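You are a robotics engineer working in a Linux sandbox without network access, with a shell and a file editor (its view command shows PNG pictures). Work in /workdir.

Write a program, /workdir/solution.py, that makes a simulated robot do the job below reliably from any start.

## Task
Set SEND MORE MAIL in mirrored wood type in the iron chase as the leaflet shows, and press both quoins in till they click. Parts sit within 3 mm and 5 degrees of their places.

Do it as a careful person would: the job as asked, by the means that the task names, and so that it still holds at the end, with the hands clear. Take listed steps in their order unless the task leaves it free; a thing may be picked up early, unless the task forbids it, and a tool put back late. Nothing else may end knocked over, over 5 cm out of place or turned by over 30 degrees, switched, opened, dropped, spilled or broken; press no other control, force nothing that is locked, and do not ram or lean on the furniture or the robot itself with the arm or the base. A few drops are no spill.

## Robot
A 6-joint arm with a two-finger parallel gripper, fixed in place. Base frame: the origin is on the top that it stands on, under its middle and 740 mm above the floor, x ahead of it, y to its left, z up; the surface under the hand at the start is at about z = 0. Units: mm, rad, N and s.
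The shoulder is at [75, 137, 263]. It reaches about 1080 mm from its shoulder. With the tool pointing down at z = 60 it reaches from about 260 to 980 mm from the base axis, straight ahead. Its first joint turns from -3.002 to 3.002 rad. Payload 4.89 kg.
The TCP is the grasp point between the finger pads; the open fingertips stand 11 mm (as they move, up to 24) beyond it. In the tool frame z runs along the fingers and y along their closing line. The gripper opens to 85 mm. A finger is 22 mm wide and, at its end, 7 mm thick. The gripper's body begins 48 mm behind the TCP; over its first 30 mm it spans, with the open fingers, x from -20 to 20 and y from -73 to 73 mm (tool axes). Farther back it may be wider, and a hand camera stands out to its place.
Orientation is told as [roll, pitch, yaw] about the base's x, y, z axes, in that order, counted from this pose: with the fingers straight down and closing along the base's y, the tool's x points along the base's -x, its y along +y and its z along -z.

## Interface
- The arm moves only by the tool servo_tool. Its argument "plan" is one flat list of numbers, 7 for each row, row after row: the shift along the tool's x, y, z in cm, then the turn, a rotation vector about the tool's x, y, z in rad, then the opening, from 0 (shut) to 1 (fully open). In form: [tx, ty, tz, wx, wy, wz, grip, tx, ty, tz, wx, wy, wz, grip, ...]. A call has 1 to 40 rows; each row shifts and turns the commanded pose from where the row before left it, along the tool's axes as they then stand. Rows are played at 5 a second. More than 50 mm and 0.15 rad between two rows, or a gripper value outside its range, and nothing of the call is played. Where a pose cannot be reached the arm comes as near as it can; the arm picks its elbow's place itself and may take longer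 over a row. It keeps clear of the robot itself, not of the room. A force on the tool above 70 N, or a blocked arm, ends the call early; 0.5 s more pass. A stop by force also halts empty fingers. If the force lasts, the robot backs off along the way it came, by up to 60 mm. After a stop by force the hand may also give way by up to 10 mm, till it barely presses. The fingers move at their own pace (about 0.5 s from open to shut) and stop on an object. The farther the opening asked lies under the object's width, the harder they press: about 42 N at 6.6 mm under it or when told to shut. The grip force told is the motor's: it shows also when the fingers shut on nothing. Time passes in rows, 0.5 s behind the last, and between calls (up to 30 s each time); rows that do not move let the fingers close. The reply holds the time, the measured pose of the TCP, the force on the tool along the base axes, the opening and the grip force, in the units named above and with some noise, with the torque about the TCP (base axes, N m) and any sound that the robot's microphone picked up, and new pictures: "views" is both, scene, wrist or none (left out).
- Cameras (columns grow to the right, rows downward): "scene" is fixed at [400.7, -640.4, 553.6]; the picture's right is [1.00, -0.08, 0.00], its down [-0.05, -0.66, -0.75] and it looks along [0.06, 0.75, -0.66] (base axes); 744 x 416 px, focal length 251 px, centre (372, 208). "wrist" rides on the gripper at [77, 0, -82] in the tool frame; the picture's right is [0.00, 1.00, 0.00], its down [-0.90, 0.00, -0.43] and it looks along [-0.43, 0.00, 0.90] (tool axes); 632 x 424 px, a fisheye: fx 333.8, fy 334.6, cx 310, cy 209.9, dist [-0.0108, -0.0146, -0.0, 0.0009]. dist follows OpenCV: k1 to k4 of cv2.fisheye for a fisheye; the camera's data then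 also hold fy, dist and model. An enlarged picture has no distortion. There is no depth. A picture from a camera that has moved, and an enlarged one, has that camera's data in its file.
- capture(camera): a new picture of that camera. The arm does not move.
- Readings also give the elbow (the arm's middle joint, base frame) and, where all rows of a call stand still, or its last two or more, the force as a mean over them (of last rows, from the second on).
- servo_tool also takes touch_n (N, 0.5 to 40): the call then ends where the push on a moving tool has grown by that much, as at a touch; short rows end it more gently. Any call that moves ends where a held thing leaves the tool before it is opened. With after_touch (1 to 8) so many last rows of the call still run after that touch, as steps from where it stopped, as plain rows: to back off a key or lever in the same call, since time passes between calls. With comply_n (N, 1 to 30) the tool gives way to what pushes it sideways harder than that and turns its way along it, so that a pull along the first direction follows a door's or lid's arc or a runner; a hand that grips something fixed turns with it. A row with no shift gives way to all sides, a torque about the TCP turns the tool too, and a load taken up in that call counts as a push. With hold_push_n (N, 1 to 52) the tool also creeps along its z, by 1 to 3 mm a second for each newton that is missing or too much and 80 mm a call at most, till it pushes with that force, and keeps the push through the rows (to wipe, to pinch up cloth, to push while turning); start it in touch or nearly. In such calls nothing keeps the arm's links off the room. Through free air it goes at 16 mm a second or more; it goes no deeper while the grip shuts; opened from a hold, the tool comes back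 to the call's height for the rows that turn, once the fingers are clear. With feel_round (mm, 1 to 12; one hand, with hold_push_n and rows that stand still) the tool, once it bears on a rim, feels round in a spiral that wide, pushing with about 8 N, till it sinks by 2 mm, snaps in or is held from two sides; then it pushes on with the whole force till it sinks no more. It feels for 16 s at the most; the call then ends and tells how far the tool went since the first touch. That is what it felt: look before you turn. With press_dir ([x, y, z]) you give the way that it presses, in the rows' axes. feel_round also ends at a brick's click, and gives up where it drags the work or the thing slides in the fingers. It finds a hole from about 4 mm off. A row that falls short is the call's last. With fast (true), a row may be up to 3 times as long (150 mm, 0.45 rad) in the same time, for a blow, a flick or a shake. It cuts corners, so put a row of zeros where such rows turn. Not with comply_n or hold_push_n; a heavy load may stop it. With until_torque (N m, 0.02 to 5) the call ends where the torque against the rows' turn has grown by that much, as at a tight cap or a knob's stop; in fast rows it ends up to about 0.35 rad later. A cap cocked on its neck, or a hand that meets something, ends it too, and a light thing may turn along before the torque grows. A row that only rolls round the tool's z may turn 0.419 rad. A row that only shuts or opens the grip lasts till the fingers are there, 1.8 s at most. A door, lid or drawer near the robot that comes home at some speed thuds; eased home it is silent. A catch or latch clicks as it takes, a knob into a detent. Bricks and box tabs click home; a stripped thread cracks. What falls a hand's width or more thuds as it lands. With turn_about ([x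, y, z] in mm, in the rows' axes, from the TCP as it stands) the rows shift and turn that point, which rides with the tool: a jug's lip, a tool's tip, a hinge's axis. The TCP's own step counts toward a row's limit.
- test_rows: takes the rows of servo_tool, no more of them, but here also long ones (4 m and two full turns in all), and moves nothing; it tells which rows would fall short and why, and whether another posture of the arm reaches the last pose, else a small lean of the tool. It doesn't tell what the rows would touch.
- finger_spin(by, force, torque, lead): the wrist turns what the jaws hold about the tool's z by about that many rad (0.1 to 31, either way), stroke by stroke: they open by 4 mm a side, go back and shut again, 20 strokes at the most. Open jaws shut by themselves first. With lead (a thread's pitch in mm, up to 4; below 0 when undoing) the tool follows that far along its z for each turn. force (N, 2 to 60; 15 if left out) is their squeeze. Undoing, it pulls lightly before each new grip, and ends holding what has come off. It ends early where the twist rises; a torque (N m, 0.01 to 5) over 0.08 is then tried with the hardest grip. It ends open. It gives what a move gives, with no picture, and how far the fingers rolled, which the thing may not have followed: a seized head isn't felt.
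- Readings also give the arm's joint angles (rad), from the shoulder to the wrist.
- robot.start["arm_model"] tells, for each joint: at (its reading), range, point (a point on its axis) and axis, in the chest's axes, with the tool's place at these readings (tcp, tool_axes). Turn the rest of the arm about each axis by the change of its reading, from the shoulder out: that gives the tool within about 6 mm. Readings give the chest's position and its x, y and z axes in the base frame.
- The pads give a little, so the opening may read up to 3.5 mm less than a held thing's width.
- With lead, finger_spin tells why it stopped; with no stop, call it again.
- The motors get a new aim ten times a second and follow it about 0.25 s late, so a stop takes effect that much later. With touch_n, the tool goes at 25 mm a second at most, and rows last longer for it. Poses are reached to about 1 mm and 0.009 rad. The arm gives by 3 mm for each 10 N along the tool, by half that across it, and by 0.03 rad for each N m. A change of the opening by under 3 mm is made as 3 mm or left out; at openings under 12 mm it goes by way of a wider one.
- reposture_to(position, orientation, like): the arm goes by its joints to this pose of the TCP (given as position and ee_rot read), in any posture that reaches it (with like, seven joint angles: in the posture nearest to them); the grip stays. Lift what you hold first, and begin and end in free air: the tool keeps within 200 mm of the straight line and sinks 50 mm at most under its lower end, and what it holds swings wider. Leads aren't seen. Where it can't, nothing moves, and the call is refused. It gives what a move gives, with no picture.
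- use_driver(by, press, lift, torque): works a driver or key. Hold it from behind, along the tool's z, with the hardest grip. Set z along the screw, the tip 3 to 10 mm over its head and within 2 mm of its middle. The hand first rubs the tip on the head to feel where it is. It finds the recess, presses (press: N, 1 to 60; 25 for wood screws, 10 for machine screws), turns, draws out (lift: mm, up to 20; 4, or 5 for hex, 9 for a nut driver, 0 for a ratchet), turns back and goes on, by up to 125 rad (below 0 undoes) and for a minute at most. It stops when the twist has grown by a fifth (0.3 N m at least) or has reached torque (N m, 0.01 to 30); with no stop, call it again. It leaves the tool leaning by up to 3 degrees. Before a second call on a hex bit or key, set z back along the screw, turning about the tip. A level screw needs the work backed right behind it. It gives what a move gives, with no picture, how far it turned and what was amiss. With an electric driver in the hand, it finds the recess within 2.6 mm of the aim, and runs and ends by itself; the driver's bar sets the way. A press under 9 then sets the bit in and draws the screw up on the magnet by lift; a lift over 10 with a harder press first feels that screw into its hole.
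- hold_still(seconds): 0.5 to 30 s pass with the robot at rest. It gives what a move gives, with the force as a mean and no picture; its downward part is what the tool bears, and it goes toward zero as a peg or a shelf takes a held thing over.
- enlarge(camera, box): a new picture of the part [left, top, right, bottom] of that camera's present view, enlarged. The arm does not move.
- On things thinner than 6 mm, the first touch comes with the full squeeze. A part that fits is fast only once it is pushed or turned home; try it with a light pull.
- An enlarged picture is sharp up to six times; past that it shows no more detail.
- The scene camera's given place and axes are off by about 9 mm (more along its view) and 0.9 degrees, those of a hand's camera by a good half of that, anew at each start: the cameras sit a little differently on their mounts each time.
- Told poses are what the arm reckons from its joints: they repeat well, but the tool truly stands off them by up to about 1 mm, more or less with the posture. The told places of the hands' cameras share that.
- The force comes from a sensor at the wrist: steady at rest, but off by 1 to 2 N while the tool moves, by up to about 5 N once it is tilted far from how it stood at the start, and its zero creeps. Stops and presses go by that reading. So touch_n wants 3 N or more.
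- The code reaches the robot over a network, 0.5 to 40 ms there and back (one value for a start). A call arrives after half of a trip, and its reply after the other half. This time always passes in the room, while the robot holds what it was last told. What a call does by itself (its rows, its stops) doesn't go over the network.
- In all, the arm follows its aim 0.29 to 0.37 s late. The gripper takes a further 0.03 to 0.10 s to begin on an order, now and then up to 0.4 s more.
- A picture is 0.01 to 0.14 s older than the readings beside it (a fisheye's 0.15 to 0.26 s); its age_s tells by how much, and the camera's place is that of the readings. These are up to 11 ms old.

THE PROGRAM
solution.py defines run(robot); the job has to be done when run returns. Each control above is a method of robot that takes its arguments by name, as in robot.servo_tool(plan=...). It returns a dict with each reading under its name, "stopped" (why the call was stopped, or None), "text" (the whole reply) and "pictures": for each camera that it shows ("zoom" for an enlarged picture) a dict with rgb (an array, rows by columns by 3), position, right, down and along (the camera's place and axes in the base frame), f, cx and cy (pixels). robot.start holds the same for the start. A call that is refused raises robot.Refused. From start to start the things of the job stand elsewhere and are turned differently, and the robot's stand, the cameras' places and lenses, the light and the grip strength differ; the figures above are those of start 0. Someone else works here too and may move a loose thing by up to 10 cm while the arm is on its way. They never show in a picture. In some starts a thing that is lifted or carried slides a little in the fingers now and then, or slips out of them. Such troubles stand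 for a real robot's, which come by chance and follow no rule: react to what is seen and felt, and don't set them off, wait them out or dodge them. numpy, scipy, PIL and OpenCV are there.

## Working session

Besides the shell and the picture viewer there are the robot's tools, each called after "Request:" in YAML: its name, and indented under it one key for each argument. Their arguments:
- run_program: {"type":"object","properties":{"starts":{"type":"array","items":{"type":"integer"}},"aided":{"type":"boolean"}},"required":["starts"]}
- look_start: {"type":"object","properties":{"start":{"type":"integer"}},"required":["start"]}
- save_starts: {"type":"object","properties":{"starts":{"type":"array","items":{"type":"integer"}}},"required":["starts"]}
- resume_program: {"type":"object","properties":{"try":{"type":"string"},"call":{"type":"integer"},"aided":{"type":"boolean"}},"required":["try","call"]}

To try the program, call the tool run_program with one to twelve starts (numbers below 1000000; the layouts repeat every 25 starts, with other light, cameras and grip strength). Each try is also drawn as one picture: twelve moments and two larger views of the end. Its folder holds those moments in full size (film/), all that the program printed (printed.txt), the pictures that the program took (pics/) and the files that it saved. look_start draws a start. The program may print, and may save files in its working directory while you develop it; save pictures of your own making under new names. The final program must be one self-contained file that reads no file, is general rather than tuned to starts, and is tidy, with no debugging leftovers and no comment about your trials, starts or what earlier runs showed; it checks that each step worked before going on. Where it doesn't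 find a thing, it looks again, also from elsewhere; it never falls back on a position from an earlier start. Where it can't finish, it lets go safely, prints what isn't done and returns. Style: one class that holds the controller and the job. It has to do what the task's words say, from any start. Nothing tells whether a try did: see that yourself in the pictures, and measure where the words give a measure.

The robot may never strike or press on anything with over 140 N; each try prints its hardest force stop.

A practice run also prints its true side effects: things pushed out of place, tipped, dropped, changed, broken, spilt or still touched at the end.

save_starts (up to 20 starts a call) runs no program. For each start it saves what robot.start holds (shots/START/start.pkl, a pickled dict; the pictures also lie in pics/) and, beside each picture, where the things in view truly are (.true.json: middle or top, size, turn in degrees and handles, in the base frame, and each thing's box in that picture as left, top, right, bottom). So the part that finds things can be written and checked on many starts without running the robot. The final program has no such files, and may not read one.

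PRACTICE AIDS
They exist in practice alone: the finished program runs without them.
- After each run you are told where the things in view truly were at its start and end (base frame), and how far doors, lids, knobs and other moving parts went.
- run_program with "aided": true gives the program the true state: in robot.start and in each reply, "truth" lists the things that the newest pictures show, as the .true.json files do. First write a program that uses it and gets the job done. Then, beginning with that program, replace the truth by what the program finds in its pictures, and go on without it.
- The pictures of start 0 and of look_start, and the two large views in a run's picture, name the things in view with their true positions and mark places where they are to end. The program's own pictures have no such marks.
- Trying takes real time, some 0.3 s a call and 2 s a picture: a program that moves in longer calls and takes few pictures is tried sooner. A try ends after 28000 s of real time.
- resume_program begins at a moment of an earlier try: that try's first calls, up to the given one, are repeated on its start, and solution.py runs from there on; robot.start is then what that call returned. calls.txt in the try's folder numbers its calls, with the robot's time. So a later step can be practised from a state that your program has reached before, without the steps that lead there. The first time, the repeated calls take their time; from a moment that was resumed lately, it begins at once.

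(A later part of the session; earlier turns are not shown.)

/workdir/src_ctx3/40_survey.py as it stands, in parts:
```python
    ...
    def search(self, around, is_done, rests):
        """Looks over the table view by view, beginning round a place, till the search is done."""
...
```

View /workdir/runs/053_start12/film.png

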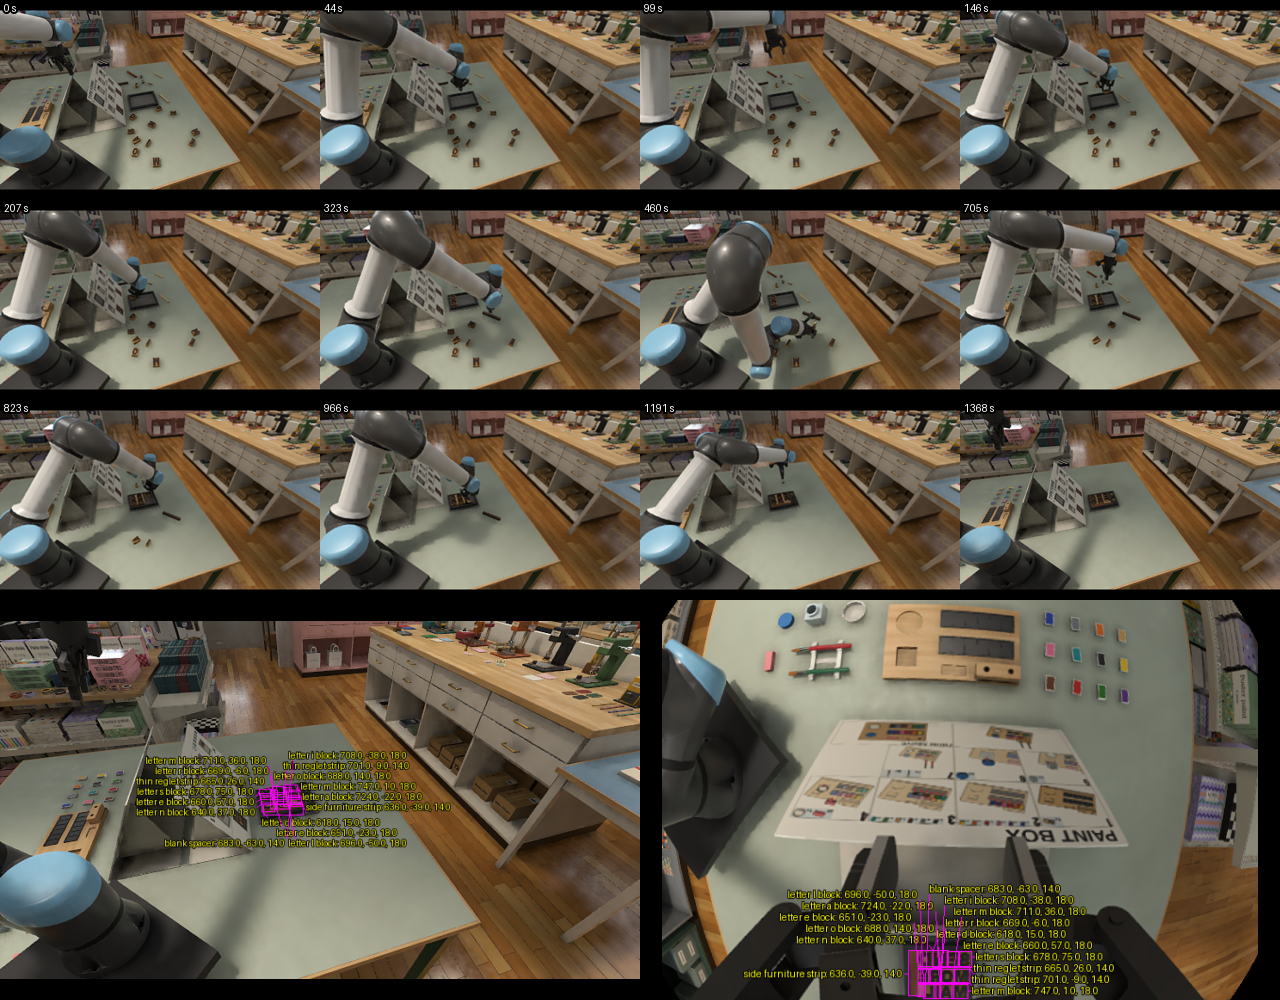

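```bash
cd /workdir; for s in 12 13 14 15; do ls runs/053_start$s; ls runs/053_start$s/pics | tail -4; ls runs/053_start$s/film | tail -4; done
```

```text
calls.txt
film
film.png
pics
printed.txt
solution.py
879_wrist.json
879_wrist.png
889_wrist.json
889_wrist.png
08_823s.png
09_966s.png
10_1191s.png
11_1368s.png
calls.txt
film
film.png
pics
printed.txt
solution.py
971_wrist.json
971_wrist.png
981_wrist.json
981_wrist.png
08_882s.png
09_1095s.png
10_1288s.png
11_1553s.png
calls.txt
film
film.png
pics
printed.txt
solution.py
804_zoom.json
804_zoom.png
833_zoom.json
833_zoom.png
08_770s.png
09_901s.png
10_1115s.png
11_1268s.png
calls.txt
film
film.png
pics
printed.txt
solution.py
812_zoom.json
812_zoom.png
840_zoom.json
840_zoom.png
08_756s.png
09_885s.png
10_1090s.png
11_1231s.png
```

```bash
cd /workdir && cat > last.py <<'EOF'
import sys,glob,re,cv2,numpy as np
ims=[]
for r in sys.argv[1:]:
    fs=sorted(glob.glob(f'runs/{r}/pics/*_zoom.png'),key=lambda f:int(re.search(r'(\d+)_zoom',f).group(1)))
    im=cv2.imread(fs[-1]); s=520/max(im.shape[:2]); im=cv2.resize(im,None,fx=s,fy=s,interpolation=cv2.INTER_AREA)
    c=np.zeros((520,520,3),np.uint8); c[:im.shape[0],:im.shape[1]]=im
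    c=(255*(c/255.)**0.7).astype(np.uint8)
    cv2.putText(c,r+' '+fs[-1].split('/')[-1],(5,18),0,0.55,(0,255,255),1); ims.append(c)
n=2 if len(ims)<=4 else 3
while len(ims)%n: ims.append(0*ims[0])
cv2.imwrite('v/last.png',np.vstack([np.hstack(ims[i:i+n]) for i in range(0,len(ims),n)]))
EOF
python last.py 053_start12 053_start13 053_start14 053_start15
```

```text
(no output)
```

View /workdir/v/last.png

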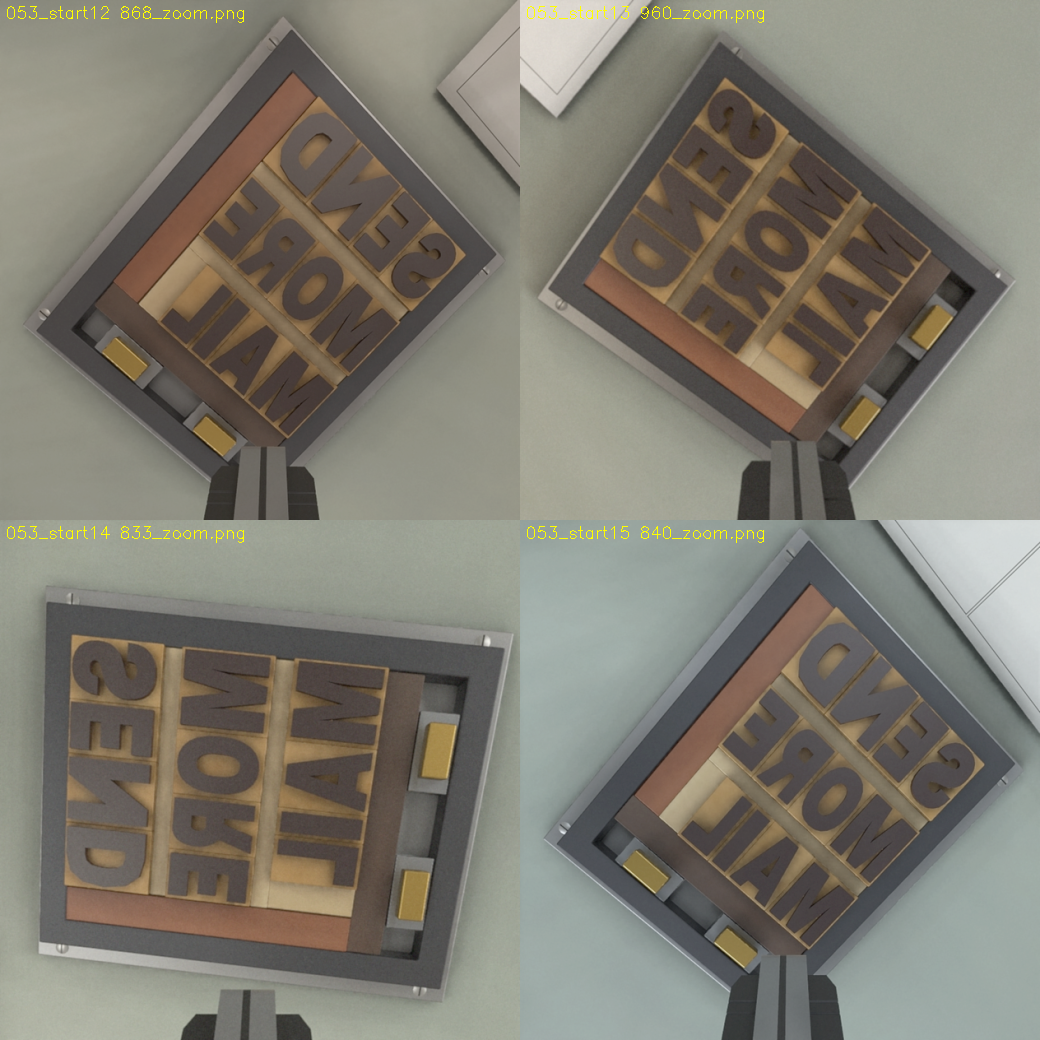

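Request:
run_program:
  starts: [16,17,18,19,20]

```text
start 16: the program ran to its end; ended at 1313 s after 754 calls; force stops 0; side effects: none; picture: runs/054_start16/film.png
truly, at the start (base frame, mm): side furniture strip middle [754.0, 152.0, 8.0], turned 176.0 degrees; letter s block middle [321.0, -378.0, 12.0], turned 158.0 degrees; letter e block middle [580.0, -193.0, 12.0], turned -108.0 degrees; letter n block middle [402.0, -161.0, 12.0], turned 159.0 degrees; letter d block middle [449.0, -102.0, 12.0], turned 135.0 degrees; thin reglet strip middle [850.0, -137.0, 4.0], turned 72.0 degrees; letter m block middle [599.0, -503.0, 12.0], turned 60.0 degrees; letter o block middle [479.0, -212.0, 12.0], turned -109.0 degrees; letter r block middle [469.0, -377.0, 12.0], turned -52.0 degrees; letter e block middle [583.0, -319.0, 12.0], turned 125.0 degrees; thin reglet strip middle [896.0, 15.0, 4.0], turned -151.0 degrees; letter m block middle [399.0, -335.0, 12.0], turned 163.0 degrees; letter a block middle [251.0, -340.0, 12.0], turned 26.0 degrees; letter i block middle [797.0, -255.0, 12.0], turned 107.0 degrees; letter l block middle [640.0, -248.0, 12.0], turned 39.0 degrees; blank spacer middle [786.0, -33.0, 8.0], turned 37.0 degrees
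truly, at the end (base frame, mm): side furniture strip middle [601.0, -74.0, 14.0], turned -135.0 degrees; letter s block middle [643.0, 40.0, 18.0], turned 45.0 degrees; letter e block middle [616.0, -59.0, 18.0], turned 45.0 degrees; letter n block middle [605.0, 2.0, 18.0], turned -135.0 degrees; letter d block middle [583.0, -20.0, 18.0], turned 45.0 degrees; thin reglet strip middle [665.0, -45.0, 14.0], turned -135.0 degrees; letter m block middle [711.0, -35.0, 18.0], turned 45.0 degrees; letter o block middle [653.0, -22.0, 18.0], turned -135.0 degrees; letter r block middle [633.0, -41.0, 18.0], turned 45.0 degrees; letter e block middle [625.0, 22.0, 18.0], turned 45.0 degrees; thin reglet strip middle [630.0, -9.0, 14.0], turned 45.0 degrees; letter m block middle [675.0, 1.0, 18.0], turned 45.0 degrees; letter a block middle [688.0, -58.0, 18.0], turned 45.0 degrees; letter i block middle [673.0, -73.0, 18.0], turned 45.0 degrees; letter l block middle [661.0, -85.0, 18.0], turned 45.0 degrees; blank spacer middle [648.0, -98.0, 14.0], turned -135.0 degrees
The forme is set, and both quoins have clicked home.

start 17: the program ran to its end; ended at 1208 s after 736 calls; force stops 0; side effects: none; picture: runs/054_start17/film.png
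truly, at the start (base frame, mm): side furniture strip middle [718.0, 120.0, 8.0], turned 35.0 degrees; letter s block middle [476.0, -105.0, 12.0], turned 7.0 degrees; letter e block middle [187.0, -67.0, 12.0], turned 62.0 degrees; letter n block middle [300.0, -339.0, 12.0], turned -78.0 degrees; letter d block middle [510.0, -315.0, 12.0], turned 111.0 degrees; thin reglet strip middle [916.0, 189.0, 4.0], turned -123.0 degrees; letter m block middle [456.0, -209.0, 12.0], turned -62.0 degrees; letter o block middle [770.0, -172.0, 12.0], turned -35.0 degrees; letter r block middle [554.0, -145.0, 12.0], turned -29.0 degrees; letter e block middle [266.0, -210.0, 12.0], turned 56.0 degrees; thin reglet strip middle [940.0, -17.0, 4.0], turned 30.0 degrees; letter m block middle [385.0, -237.0, 12.0], turned -48.0 degrees; letter a block middle [714.0, -232.0, 12.0], turned -47.0 degrees; letter i block middle [635.0, -203.0, 12.0], turned -10.0 degrees; letter l block middle [372.0, -404.0, 12.0], turned -143.0 degrees; blank spacer middle [891.0, 274.0, 8.0], turned 100.0 degrees
truly, at the end (base frame, mm): side furniture strip middle [565.0, -38.0, 14.0], turned 45.0 degrees; letter s block middle [607.0, 75.0, 18.0], turned 45.0 degrees; letter e block middle [589.0, 57.0, 18.0], turned 45.0 degrees; letter n block middle [570.0, 37.0, 18.0], turned 45.0 degrees; letter d block middle [547.0, 15.0, 18.0], turned 45.0 degrees; thin reglet strip middle [594.0, 26.0, 14.0], turned 45.0 degrees; letter m block middle [640.0, 37.0, 18.0], turned 45.0 degrees; letter o block middle [618.0, 14.0, 18.0], turned 45.0 degrees; letter r block middle [598.0, -6.0, 18.0], turned 45.0 degrees; letter e block middle [580.0, -23.0, 18.0], turned 45.0 degrees; thin reglet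 strip middle [630.0, -9.0, 14.0], turned -135.0 degrees; letter m block middle [676.0, 1.0, 18.0], turned 45.0 degrees; letter a block middle [653.0, -22.0, 18.0], turned 45.0 degrees; letter i block middle [638.0, -37.0, 18.0], turned 45.0 degrees; letter l block middle [625.0, -50.0, 18.0], turned 45.0 degrees; blank spacer middle [613.0, -63.0, 14.0], turned 45.0 degrees
The forme is set, and both quoins have clicked home.

start 18: the program ran to its end; ended at 1455 s after 822 calls; force stops 0; side effects: none; picture: runs/054_start18/film.png
truly, at the start (base frame, mm): side furniture strip middle [896.0, 49.0, 8.0], turned 28.0 degrees; letter s block middle [380.0, -419.0, 12.0], turned 144.0 degrees; letter e block middle [474.0, -290.0, 12.0], turned 117.0 degrees; letter n block middle [210.0, -228.0, 12.0], turned 85.0 degrees; letter d block middle [652.0, -460.0, 12.0], turned 170.0 degrees; thin reglet strip middle [1029.0, 156.0, 4.0], turned -83.0 degrees; letter m block middle [329.0, -242.0, 12.0], turned -8.0 degrees; letter o block middle [634.0, -354.0, 12.0], turned 53.0 degrees; letter r block middle [419.0, -238.0, 12.0], turned -156.0 degrees; letter e block middle [526.0, -217.0, 12.0], turned 131.0 degrees; thin reglet strip middle [866.0, -140.0, 4.0], turned 178.0 degrees; letter m block middle [798.0, -211.0, 12.0], turned -96.0 degrees; letter a block middle [571.0, -316.0, 12.0], turned 72.0 degrees; letter i block middle [495.0, -505.0, 12.0], turned -59.0 degrees; letter l block middle [461.0, -181.0, 12.0], turned 94.0 degrees; blank spacer middle [964.0, 79.0, 8.0], turned 164.0 degrees
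truly, at the end (base frame, mm): side furniture strip middle [636.0, -109.0, 14.0], turned 45.0 degrees; letter s block middle [678.0, 4.0, 18.0], turned 45.0 degrees; letter e block middle [651.0, -94.0, 18.0], turned 45.0 degrees; letter n block middle [640.0, -34.0, 18.0], turned -135.0 degrees; letter d block middle [618.0, -56.0, 18.0], turned 45.0 degrees; thin reglet strip middle [665.0, -44.0, 14.0], turned -135.0 degrees; letter m block middle [711.0, -34.0, 18.0], turned 45.0 degrees; letter o block middle [688.0, -57.0, 18.0], turned 45.0 degrees; letter r block middle [669.0, -76.0, 18.0], turned 45.0 degrees; letter e block middle [660.0, -14.0, 18.0], turned 45.0 degrees; thin reglet strip middle [701.0, -80.0, 14.0], turned -135.0 degrees; letter m block middle [747.0, -70.0, 18.0], turned 45.0 degrees; letter a block middle [724.0, -93.0, 18.0], turned 45.0 degrees; letter i block middle [708.0, -108.0, 18.0], turned 45.0 degrees; letter l block middle [696.0, -121.0, 18.0], turned 45.0 degrees; blank spacer middle [683.0, -133.0, 14.0], turned -135.0 degrees
The forme is set, and both quoins have clicked home.

start 19: the program ran to its end; ended at 1187 s after 737 calls; force stops 0; side effects: none; picture: runs/054_start19/film.png
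truly, at the start (base frame, mm): side furniture strip middle [538.0, 105.0, 8.0], turned 163.0 degrees; letter s block middle [824.0, -41.0, 12.0], turned 161.0 degrees; letter e block middle [938.0, -166.0, 12.0], turned 65.0 degrees; letter n block middle [890.0, 11.0, 12.0], turned -39.0 degrees; letter d block middle [741.0, 102.0, 12.0], turned -4.0 degrees; thin reglet strip middle [376.0, 325.0, 4.0], turned -171.0 degrees; letter m block middle [796.0, -126.0, 12.0], turned 155.0 degrees; letter o block middle [1005.0, -20.0, 12.0], turned 22.0 degrees; letter r block middle [877.0, -333.0, 12.0], turned -137.0 degrees; letter e block middle [829.0, -211.0, 12.0], turned 78.0 degrees; thin reglet strip middle [591.0, 279.0, 4.0], turned 69.0 degrees; letter m block middle [720.0, -176.0, 12.0], turned -99.0 degrees; letter a block middle [685.0, -351.0, 12.0], turned -177.0 degrees; letter i block middle [907.0, -95.0, 12.0], turned -110.0 degrees; letter l block middle [791.0, -329.0, 12.0], turned 63.0 degrees; blank spacer middle [474.0, 224.0, 8.0], turned 3.0 degrees
truly, at the end (base frame, mm): side furniture strip middle [674.0, -71.0, 14.0], turned 135.0 degrees; letter s block middle [561.0, -29.0, 18.0], turned 135.0 degrees; letter e block middle [579.0, -47.0, 18.0], turned 135.0 degrees; letter n block middle [599.0, -67.0, 18.0], turned -45.0 degrees; letter d block middle [621.0, -89.0, 18.0], turned 135.0 degrees; thin reglet strip middle [610.0, -42.0, 14.0], turned 135.0 degrees; letter m block middle [600.0, 4.0, 18.0], turned 135.0 degrees; letter o block middle [623.0, -19.0, 18.0], turned 135.0 degrees; letter r block middle [642.0, -38.0, 18.0], turned 135.0 degrees; letter e block middle [660.0, -56.0, 18.0], turned 135.0 degrees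; thin reglet strip middle [646.0, -6.0, 14.0], turned 135.0 degrees; letter m block middle [636.0, 39.0, 18.0], turned 135.0 degrees; letter a block middle [659.0, 17.0, 18.0], turned 135.0 degrees; letter i block middle [674.0, 1.0, 18.0], turned -45.0 degrees; letter l block middle [686.0, -11.0, 18.0], turned 135.0 degrees; blank spacer middle [699.0, -24.0, 14.0], turned -45.0 degrees
The forme is set, and both quoins have clicked home.

start 20: the program ran to its end; ended at 3084 s after 1882 calls; force stops 0; side effects: none; picture: runs/054_start20/film.png
truly, at the start (base frame, mm): side furniture strip middle [552.0, -306.0, 8.0], turned 39.0 degrees; letter s block middle [254.0, -817.0, 12.0], turned -168.0 degrees; letter e block middle [596.0, -444.0, 12.0], turned -96.0 degrees; letter n block middle [454.0, -874.0, 12.0], turned 145.0 degrees; letter d block middle [427.0, -611.0, 12.0], turned -44.0 degrees; thin reglet strip middle [461.0, -231.0, 4.0], turned 89.0 degrees; letter m block middle [365.0, -849.0, 12.0], turned -168.0 degrees; letter o block middle [529.0, -744.0, 12.0], turned -79.0 degrees; letter r block middle [314.0, -760.0, 12.0], turned -77.0 degrees; letter e block middle [510.0, -427.0, 12.0], turned -54.0 degrees; thin reglet strip middle [287.0, -241.0, 4.0], turned 115.0 degrees; letter m block middle [309.0, -666.0, 12.0], turned 144.0 degrees; letter a block middle [536.0, -671.0, 12.0], turned 148.0 degrees; letter i block middle [611.0, -762.0, 12.0], turned 83.0 degrees; letter l block middle [380.0, -280.0, 12.0], turned -70.0 degrees; blank spacer middle [391.0, -180.0, 8.0], turned 27.0 degrees
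truly, at the end (base frame, mm): side furniture strip middle [327.0, -527.0, 14.0], turned 90.0 degrees; letter s block middle [277.0, -417.0, 18.0], turned 90.0 degrees; letter e block middle [327.0, -506.0, 18.0], turned 90.0 degrees; letter n block middle [277.0, -471.0, 18.0], turned -90.0 degrees; letter d block middle [277.0, -503.0, 18.0], turned 90.0 degrees; thin reglet strip middle [302.0, -461.0, 14.0], turned 90.0 degrees; letter m block middle [378.0, -421.0, 18.0], turned 90.0 degrees; letter o block middle [327.0, -453.0, 18.0], turned -90.0 degrees; letter r block middle [327.0, -481.0, 18.0], turned 90.0 degrees; letter e block middle [277.0, -443.0, 18.0], turned 90.0 degrees; thin reglet strip middle [352.0, -461.0, 14.0], turned -90.0 degrees; letter m block middle [327.0, -421.0, 18.0], turned 90.0 degrees; letter a block middle [378.0, -454.0, 18.0], turned 90.0 degrees; letter i block middle [378.0, -475.0, 18.0], turned 90.0 degrees; letter l block middle [378.0, -493.0, 18.0], turned 90.0 degrees; blank spacer middle [378.0, -511.0, 14.0], turned 90.0 degrees
Not done: the quoin could not be recovered.
Not set: quoin. Quoins pressed home: 0 of 2.
```

View /workdir/runs/054_start20/film.png

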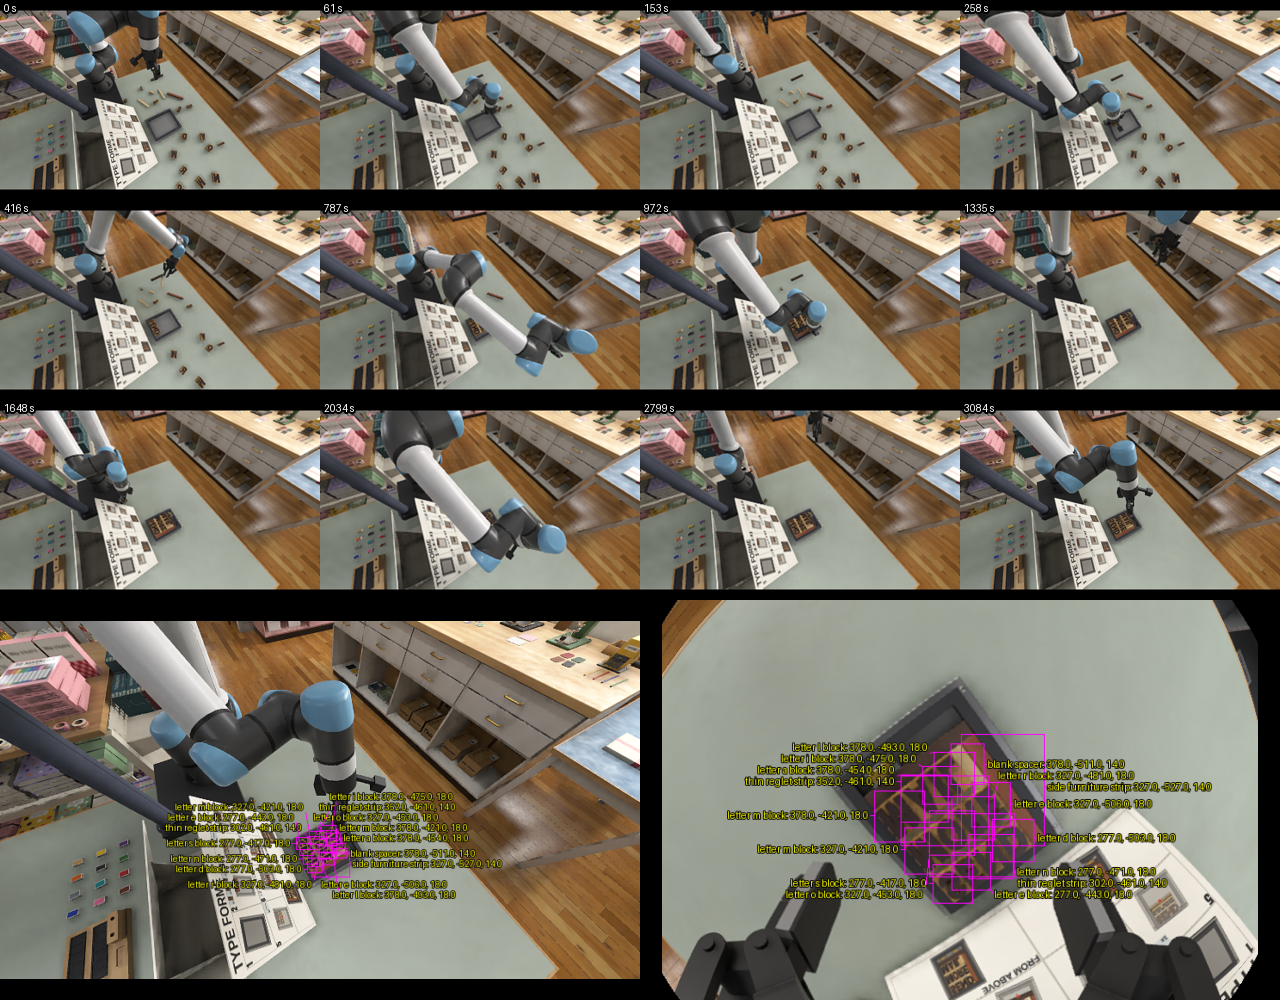

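```bash
cd /workdir; ls runs/054_start20/pics/*.png | wc -l; grep -v servo_tool runs/054_start20/calls.txt | awk '{printf "%s:%s:%s ", $1, $2, substr($4,1,1)}' | cut -c1-3500; echo; ls runs/054_start20/pics/*.png | sed 's/.*\///; s/.png//' | sort -n | tr '\n' ' ' | cut -c1-2500
```

```text
928
3:6.6:c 5:13.3:c 8:25.8:e 10:29.4:e 12:33.9:e 14:37.7:e 16:41.6:e 18:45.8:e 20:49.4:e 43:84.1:c 45:88.1:c 46:88.3:e 47:88.5:e 48:89.3:e 49:90.0:e 50:90.9:e 51:91.0:e 52:91.8:e 53:92.6:e 54:93.3:e 55:94.1:e 56:94.8:e 57:95.5:e 58:96.2:e 59:96.8:e 60:97.4:e 61:98.1:e 62:98.5:e 63:99.2:e 64:99.8:e 65:100.0:e 67:103.0:c 68:103.2:e 69:104.1:e 70:104.2:e 71:104.4:e 72:104.5:e 73:104.6:e 74:104.8:e 75:104.9:e 76:105.6:e 77:105.8:e 78:106.8:e 79:107.0:e 80:107.7:e 81:107.8:e 83:113.4:c 84:113.7:e 86:118.0:c 87:118.2:e 88:118.3:e 90:126.1:c 91:126.3:e 92:126.6:e 94:130.4:c 97:140.3:c 99:143.9:c 100:144.1:e 101:144.3:e 104:156.9:c 105:157.1:e 107:164.1:c 110:174.1:c 111:174.3:e 112:175.1:e 114:181.1:c 115:181.3:e 116:181.4:e 118:188.6:e 140:227.4:e 142:233.2:e 163:268.1:e 166:280.6:e 179:299.0:e 200:333.3:e 202:336.6:e 223:371.2:e 231:384.0:e 233:390.2:e 246:416.0:e 259:438.0:e 280:472.9:e 282:475.6:e 303:506.2:e 305:510.0:e 326:540.2:e 328:543.1:e 349:576.8:e 351:579.8:e 372:613.5:e 380:627.9:e 382:634.2:e 395:659.5:e 408:682.1:e 429:714.4:e 431:718.1:e 452:748.1:e 454:751.8:e 475:780.6:e 477:786.6:e 490:806.8:e 511:836.0:e 513:838.9:e 534:871.6:e 547:891.1:e 549:895.1:e 570:925.9:e 578:939.7:e 580:945.1:e 626:1000.9:e 646:1031.6:e 648:1036.8:e 672:1072.0:e 685:1091.9:e 698:1115.5:e 712:1133.0:e 714:1134.9:e 716:1138.4:c 717:1138.6:e 718:1139.1:e 719:1139.2:e 720:1139.4:e 721:1140.3:e 722:1141.1:e 723:1142.0:e 724:1142.4:e 726:1146.0:c 727:1146.2:e 728:1146.4:e 729:1146.6:e 730:1146.8:e 731:1147.5:e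 732:1147.7:e 733:1148.0:e 734:1148.2:e 736:1153.6:e 738:1158.3:e 740:1161.0:e 742:1163.8:e 744:1172.8:c 745:1172.9:e 746:1173.1:e 747:1173.2:e 749:1179.4:c 750:1179.6:e 751:1180.6:e 753:1186.3:c 754:1186.5:e 755:1187.7:e 756:1188.5:e 757:1188.7:e 758:1188.9:e 759:1189.3:e 760:1189.6:e 761:1189.7:e 763:1195.5:e 765:1198.2:e 767:1202.6:e 769:1206.1:e 771:1214.4:c 772:1214.6:e 773:1214.8:e 775:1221.1:c 776:1221.3:e 777:1221.6:e 779:1229.3:c 780:1229.5:e 781:1230.0:e 783:1237.2:c 784:1237.4:e 787:1253.2:c 788:1253.4:e 789:1253.7:e 792:1265.5:c 793:1265.8:e 794:1266.6:e 795:1266.8:e 797:1272.5:c 798:1272.7:e 799:1272.8:e 800:1273.8:e 802:1281.6:c 803:1281.8:e 806:1292.6:c 807:1292.8:e 809:1297.0:c 810:1297.2:e 811:1297.4:e 812:1297.6:e 813:1297.9:e 815:1304.3:e 817:1307.4:c 818:1307.6:e 819:1308.1:e 820:1308.3:e 821:1309.0:e 822:1309.4:e 823:1309.8:e 825:1314.6:e 827:1319.4:e 829:1322.1:e 831:1324.8:e 833:1335.3:c 834:1335.5:e 836:1342.8:c 837:1343.1:e 839:1349.2:c 840:1349.5:e 841:1350.5:e 842:1350.9:e 843:1351.2:e 845:1356.8:c 846:1357.0:e 848:1361.7:c 850:1369.3:c 851:1369.5:e 852:1369.8:e 853:1370.0:e 854:1370.1:e 855:1371.0:e 857:1378.2:c 858:1378.4:e 859:1378.6:e 860:1378.8:e 861:1378.9:e 862:1379.1:e 863:1379.3:e 864:1379.5:e 865:1379.7:e 867:1384.8:e 869:1392.1:e 871:1396.5:e 873:1399.0:e 875:1402.3:c 876:1402.6:e 877:1403.4:e 878:1404.4:e 879:1404.6:e 880:1405.5:e 881:1406.0:e 883:1411.4:e 885:1416.1:e 887:1419.7:e 889:1422.4:e 891:1429.7:c 892:1429.9:e 893:1430.8:e 896:1443.0:c 897:1443.2:e 898:1443.4:e 899:1443.8:e 901:1451.0:c 902:1451.2:e 903:1451.4:e 905:1456.8:e 907:1460.0:c 908:1460.2:e 909:1460.7:e 910:1460.9:e 911:1461.1:e 912:1461.9:e 913:1462.9:e 914:1463.1:e 915:1463.2:e 917:1466.7:c 918:1466.9:e 919:1467.1:e 920:1467.3:e 921:1467.5:e 922:1467.7:e 923:1467.9:e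 924:1468.7:e 925:1468.9:e 926:1469.1:e 927:1469.4:e 928:1469.8:e 930:1475.2:e 932:1480.0:e 934:1482.7:e 936:1485.4:e 938:1495.6:e 940:1502.3:e 942:1505.8:e 944:1508.6:e 946:1516

000_scene 000_wrist 004_wrist 007_wrist 011_zoom 014_zoom 016_zoom 019_zoom 021_zoom 024_zoom 026_zoom 055_wrist 057_wrist 058_zoom 059_zoom 060_zoom 062_zoom 063_zoom 064_zoom 065_zoom 066_zoom 067_zoom 068_zoom 069_zoom 071_zoom 072_zoom 073_zoom 074_zoom 075_zoom 076_zoom 077_zoom 078_zoom 080_zoom 082_wrist 083_zoom 084_zoom 085_zoom 086_zoom 087_zoom 088_zoom 089_zoom 090_zoom 091_zoom 093_zoom 094_zoom 095_zoom 096_zoom 097_zoom 100_wrist 101_zoom 103_wrist 104_zoom 105_zoom 108_wrist 109_zoom 110_zoom 112_wrist 116_wrist 118_wrist 119_zoom 120_zoom 124_wrist 125_zoom 128_wrist 132_wrist 133_zoom 134_zoom 136_wrist 137_zoom 138_zoom 141_zoom 166_zoom 168_zoom 191_zoom 195_zoom 209_zoom 232_zoom 234_zoom 257_zoom 265_zoom 268_zoom 282_zoom 296_zoom 318_zoom 320_zoom 342_zoom 344_zoom 366_zoom 369_zoom 391_zoom 393_zoom 415_zoom 423_zoom 425_zoom 439_zoom 453_zoom 475_zoom 477_zoom 499_zoom 501_zoom 522_zoom 525_zoom 538_zoom 560_zoom 562_zoom 583_zoom 597_zoom 599_zoom 621_zoom 629_zoom 631_zoom 678_zoom 699_zoom 701_zoom 725_zoom 739_zoom 752_zoom 766_zoom 769_zoom 771_wrist 772_zoom 773_zoom 774_zoom 775_zoom 776_zoom 777_zoom 778_zoom 779_zoom 781_wrist 782_zoom 783_zoom 784_zoom 785_zoom 786_zoom 787_zoom 788_zoom 789_zoom 791_zoom 793_zoom 795_zoom 797_zoom 799_wrist 800_zoom 801_zoom 802_zoom 804_wrist 805_zoom 806_zoom 808_wrist 809_zoom 810_zoom 811_zoom 812_zoom 813_zoom 814_zoom 815_zoom 816_zoom 819_zoom 821_zoom 823_zoom 825_zoom 827_wrist 828_zoom 829_zoom 831_wrist 832_zoom 833_zoom 835_wrist 836_zoom 837_zoom 839_wrist 840_zoom 843_wrist 844_zoom 845_zoom 849_wrist 850_zoom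 851_zoom 852_zoom 854_wrist 855_zoom 856_zoom 857_zoom 859_wrist 860_zoom 863_wrist 864_zoom 866_wrist 867_zoom 868_zoom 869_zoom 870_zoom 872_zoom 874_wrist 875_zoom 876_zoom 877_zoom 878_zoom 879_zoom 880_zoom 882_zoom 884_zoom 886_zoom 888_zoom 891_wrist 892_zoom 894_wrist 895_zoom 897_wrist 898_zoom 899_zoom 900_zoom 901_zoom 903_wrist 904_zoom 906_wrist 908_wrist 909_zoom 910_zoom 911_zoom 912_zoom 913_zoom 915_wrist 916_zoom 917_zoom 918_zoom 919_zoom 920_zoom 921_zoom 922_zoom 923_zoom 925_zoom 927_zoom 929_zoom 931_zoom 933_wrist 934_zoom 935_zoom 936_zoom 937_zoom 938_zoom 939_zoom 942_zoom 944_zoom 946_zoom 948_zoom 950_wrist 951_zoom 952_zoom 955_wrist 956_zoom 957_zoom 958_zoom 960_wrist 961_zoom 962_zoom 964_zoom 966_wrist 967_zoom 968_zoom 969_zoom 970_zoom 971_zoom 972_zoom 973_zoom 974_zoom 976_wrist 977_zoom 978_zoom 979_zoom 980_zoom 981_zoom 982_zo
```

```bash
cd /workdir && cat > pm.py <<'EOF'
import sys,glob,cv2,numpy as np
r=sys.argv[1]; S=int(sys.argv[2]); ims=[]
for n in sys.argv[3:]:
    f=glob.glob(f'runs/{r}/pics/{int(n):03d}_*.png')[0]
    im=cv2.imread(f); s=S/max(im.shape[:2]); im=cv2.resize(im,None,fx=s,fy=s,interpolation=cv2.INTER_AREA)
    c=np.zeros((S,S,3),np.uint8); c[:im.shape[0],:im.shape[1]]=im
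    c=(255*(c/255.)**0.75).astype(np.uint8)
    cv2.putText(c,f.split('/')[-1][:-4],(5,18),0,0.55,(0,255,255),1); ims.append(c)
n=max(1,1300//S)
while len(ims)%n: ims.append(0*ims[0])
cv2.imwrite('v/pm.png',np.vstack([np.hstack(ims[i:i+n]) for i in range(0,len(ims),n)]))
EOF
python pm.py 054_start20 320 701 725 739 752 766 769 771 772 773 774 775 776
```

```text
(no output)
```

View /workdir/v/pm.png

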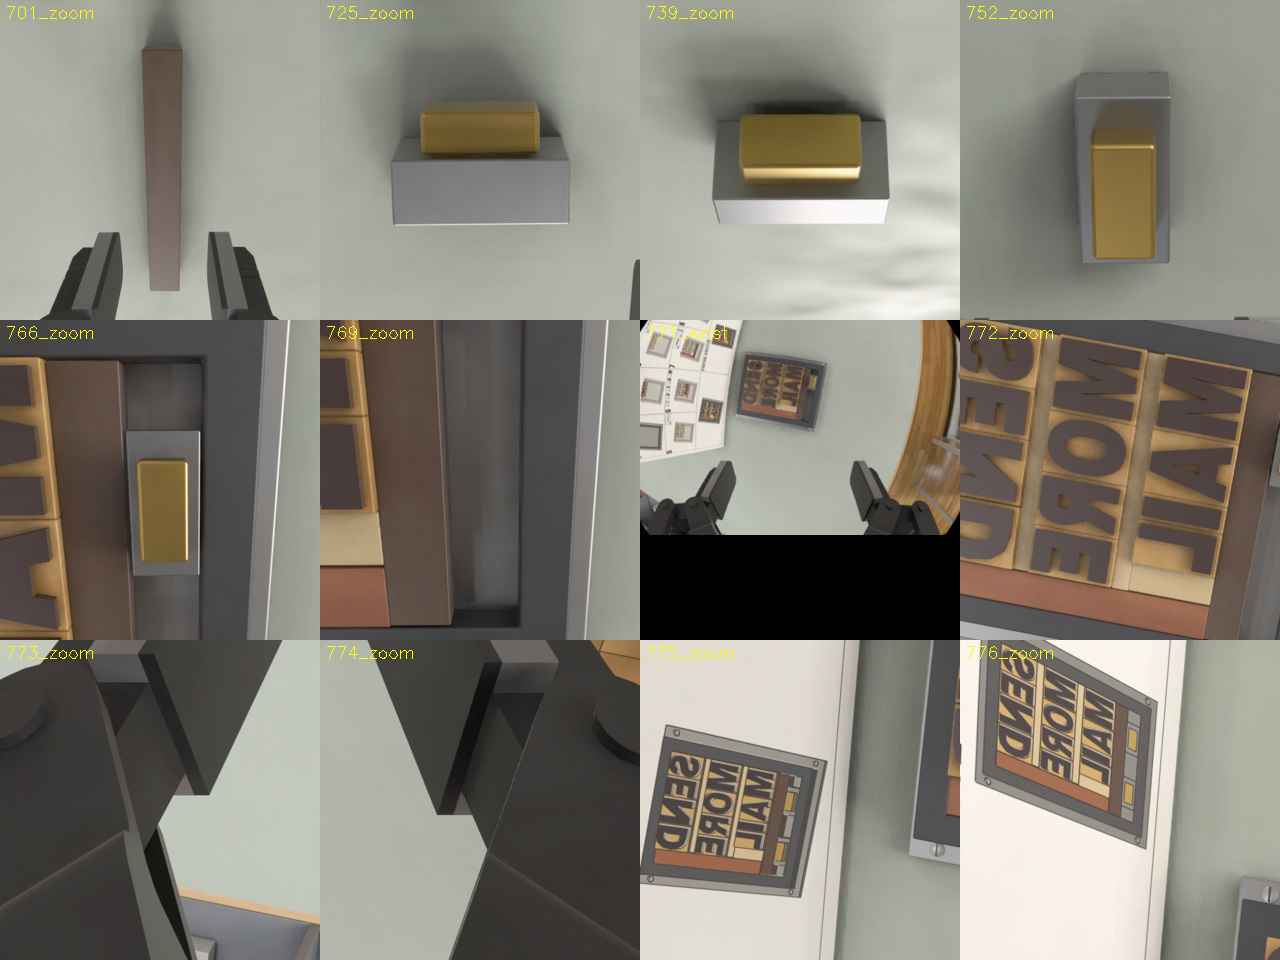

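```bash
cd /workdir && python pm.py 054_start20 640 0 57 82 100 103 108
```

```text
(no output)
```

View /workdir/v/pm.png

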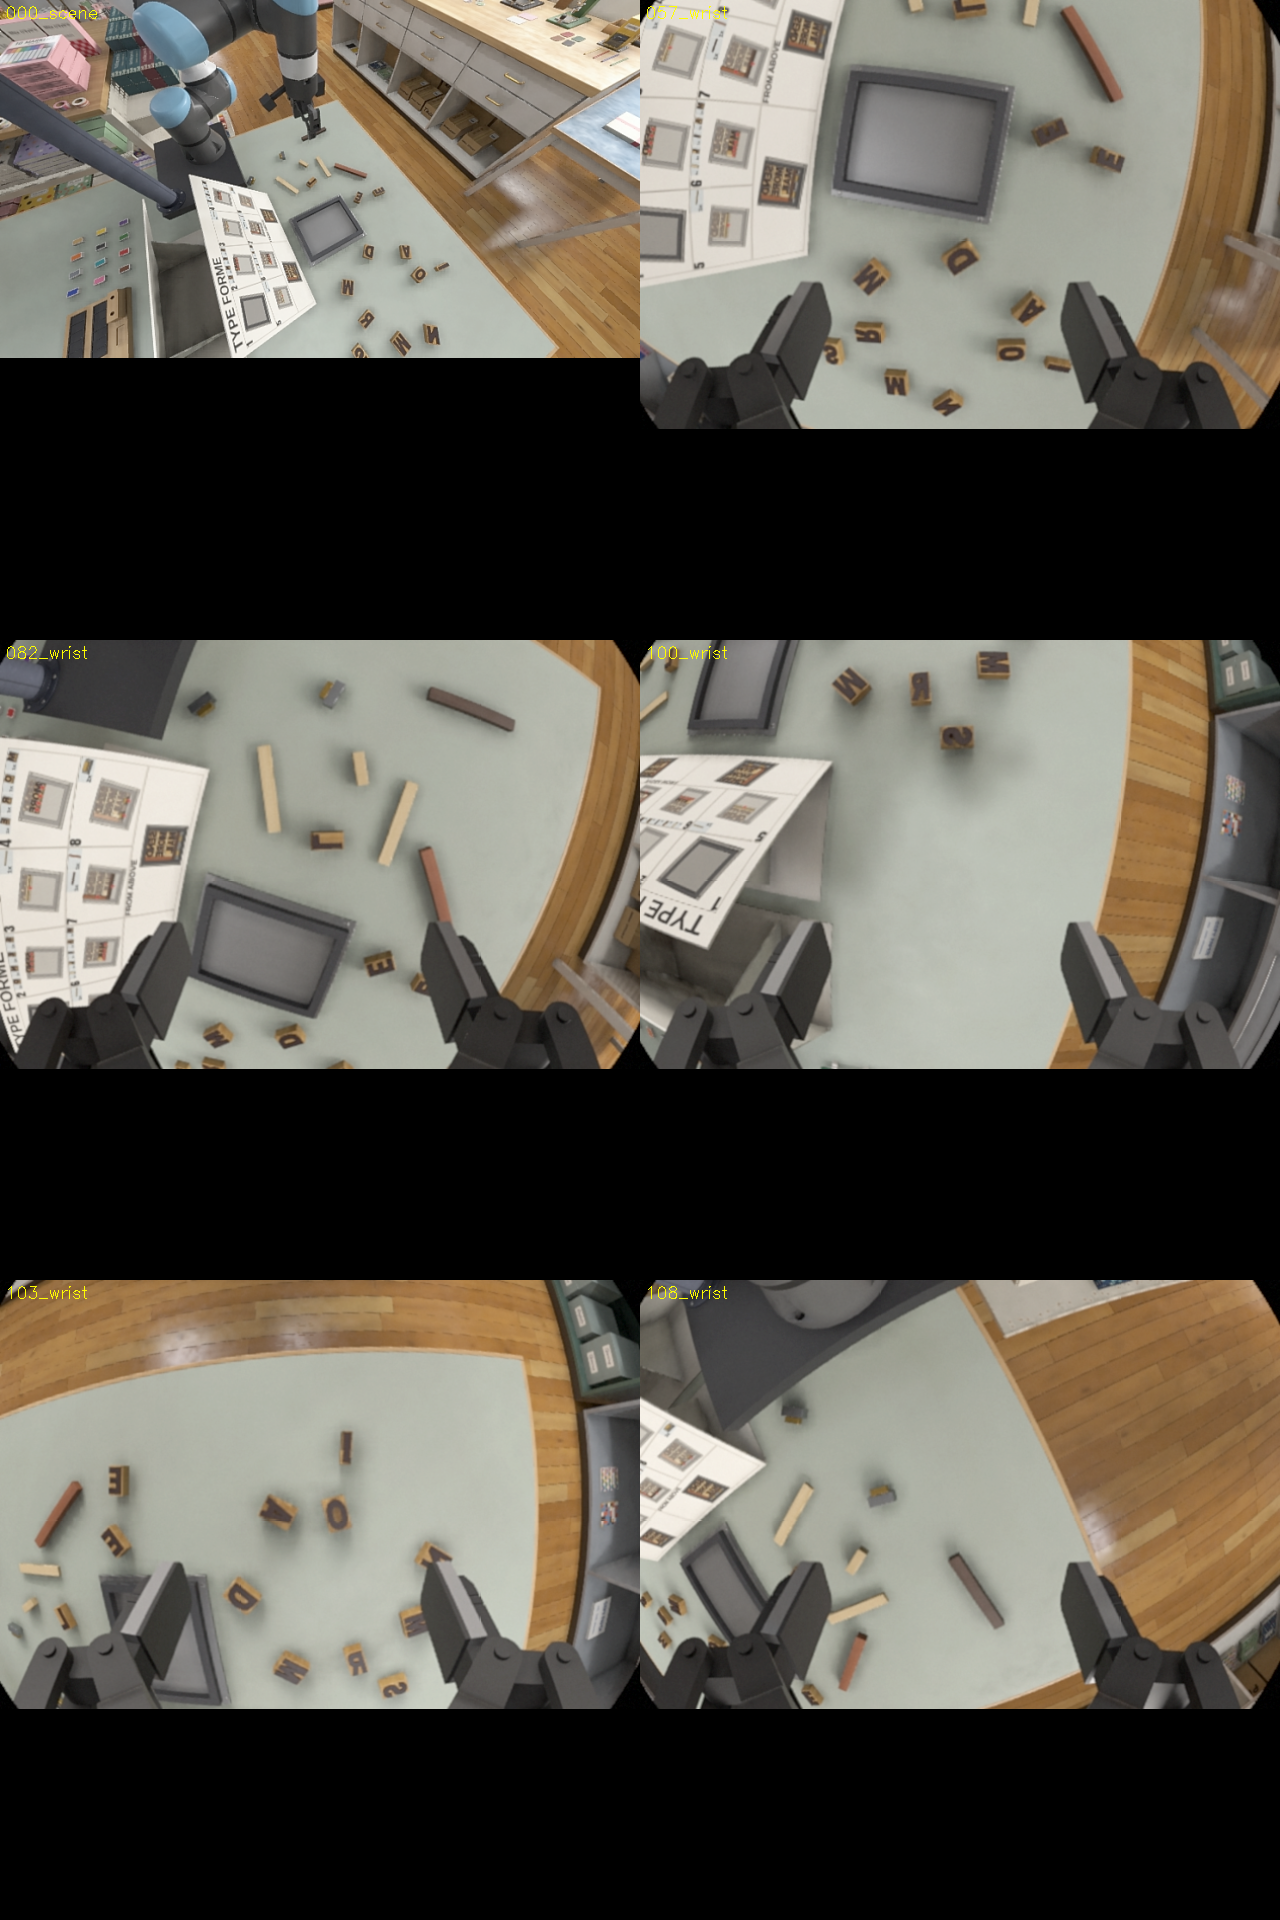

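Request:
save_starts:
  starts: [20]

```text
shots/20: start.pkl, pics/000_scene.true.json, pics/000_wrist.true.json
```

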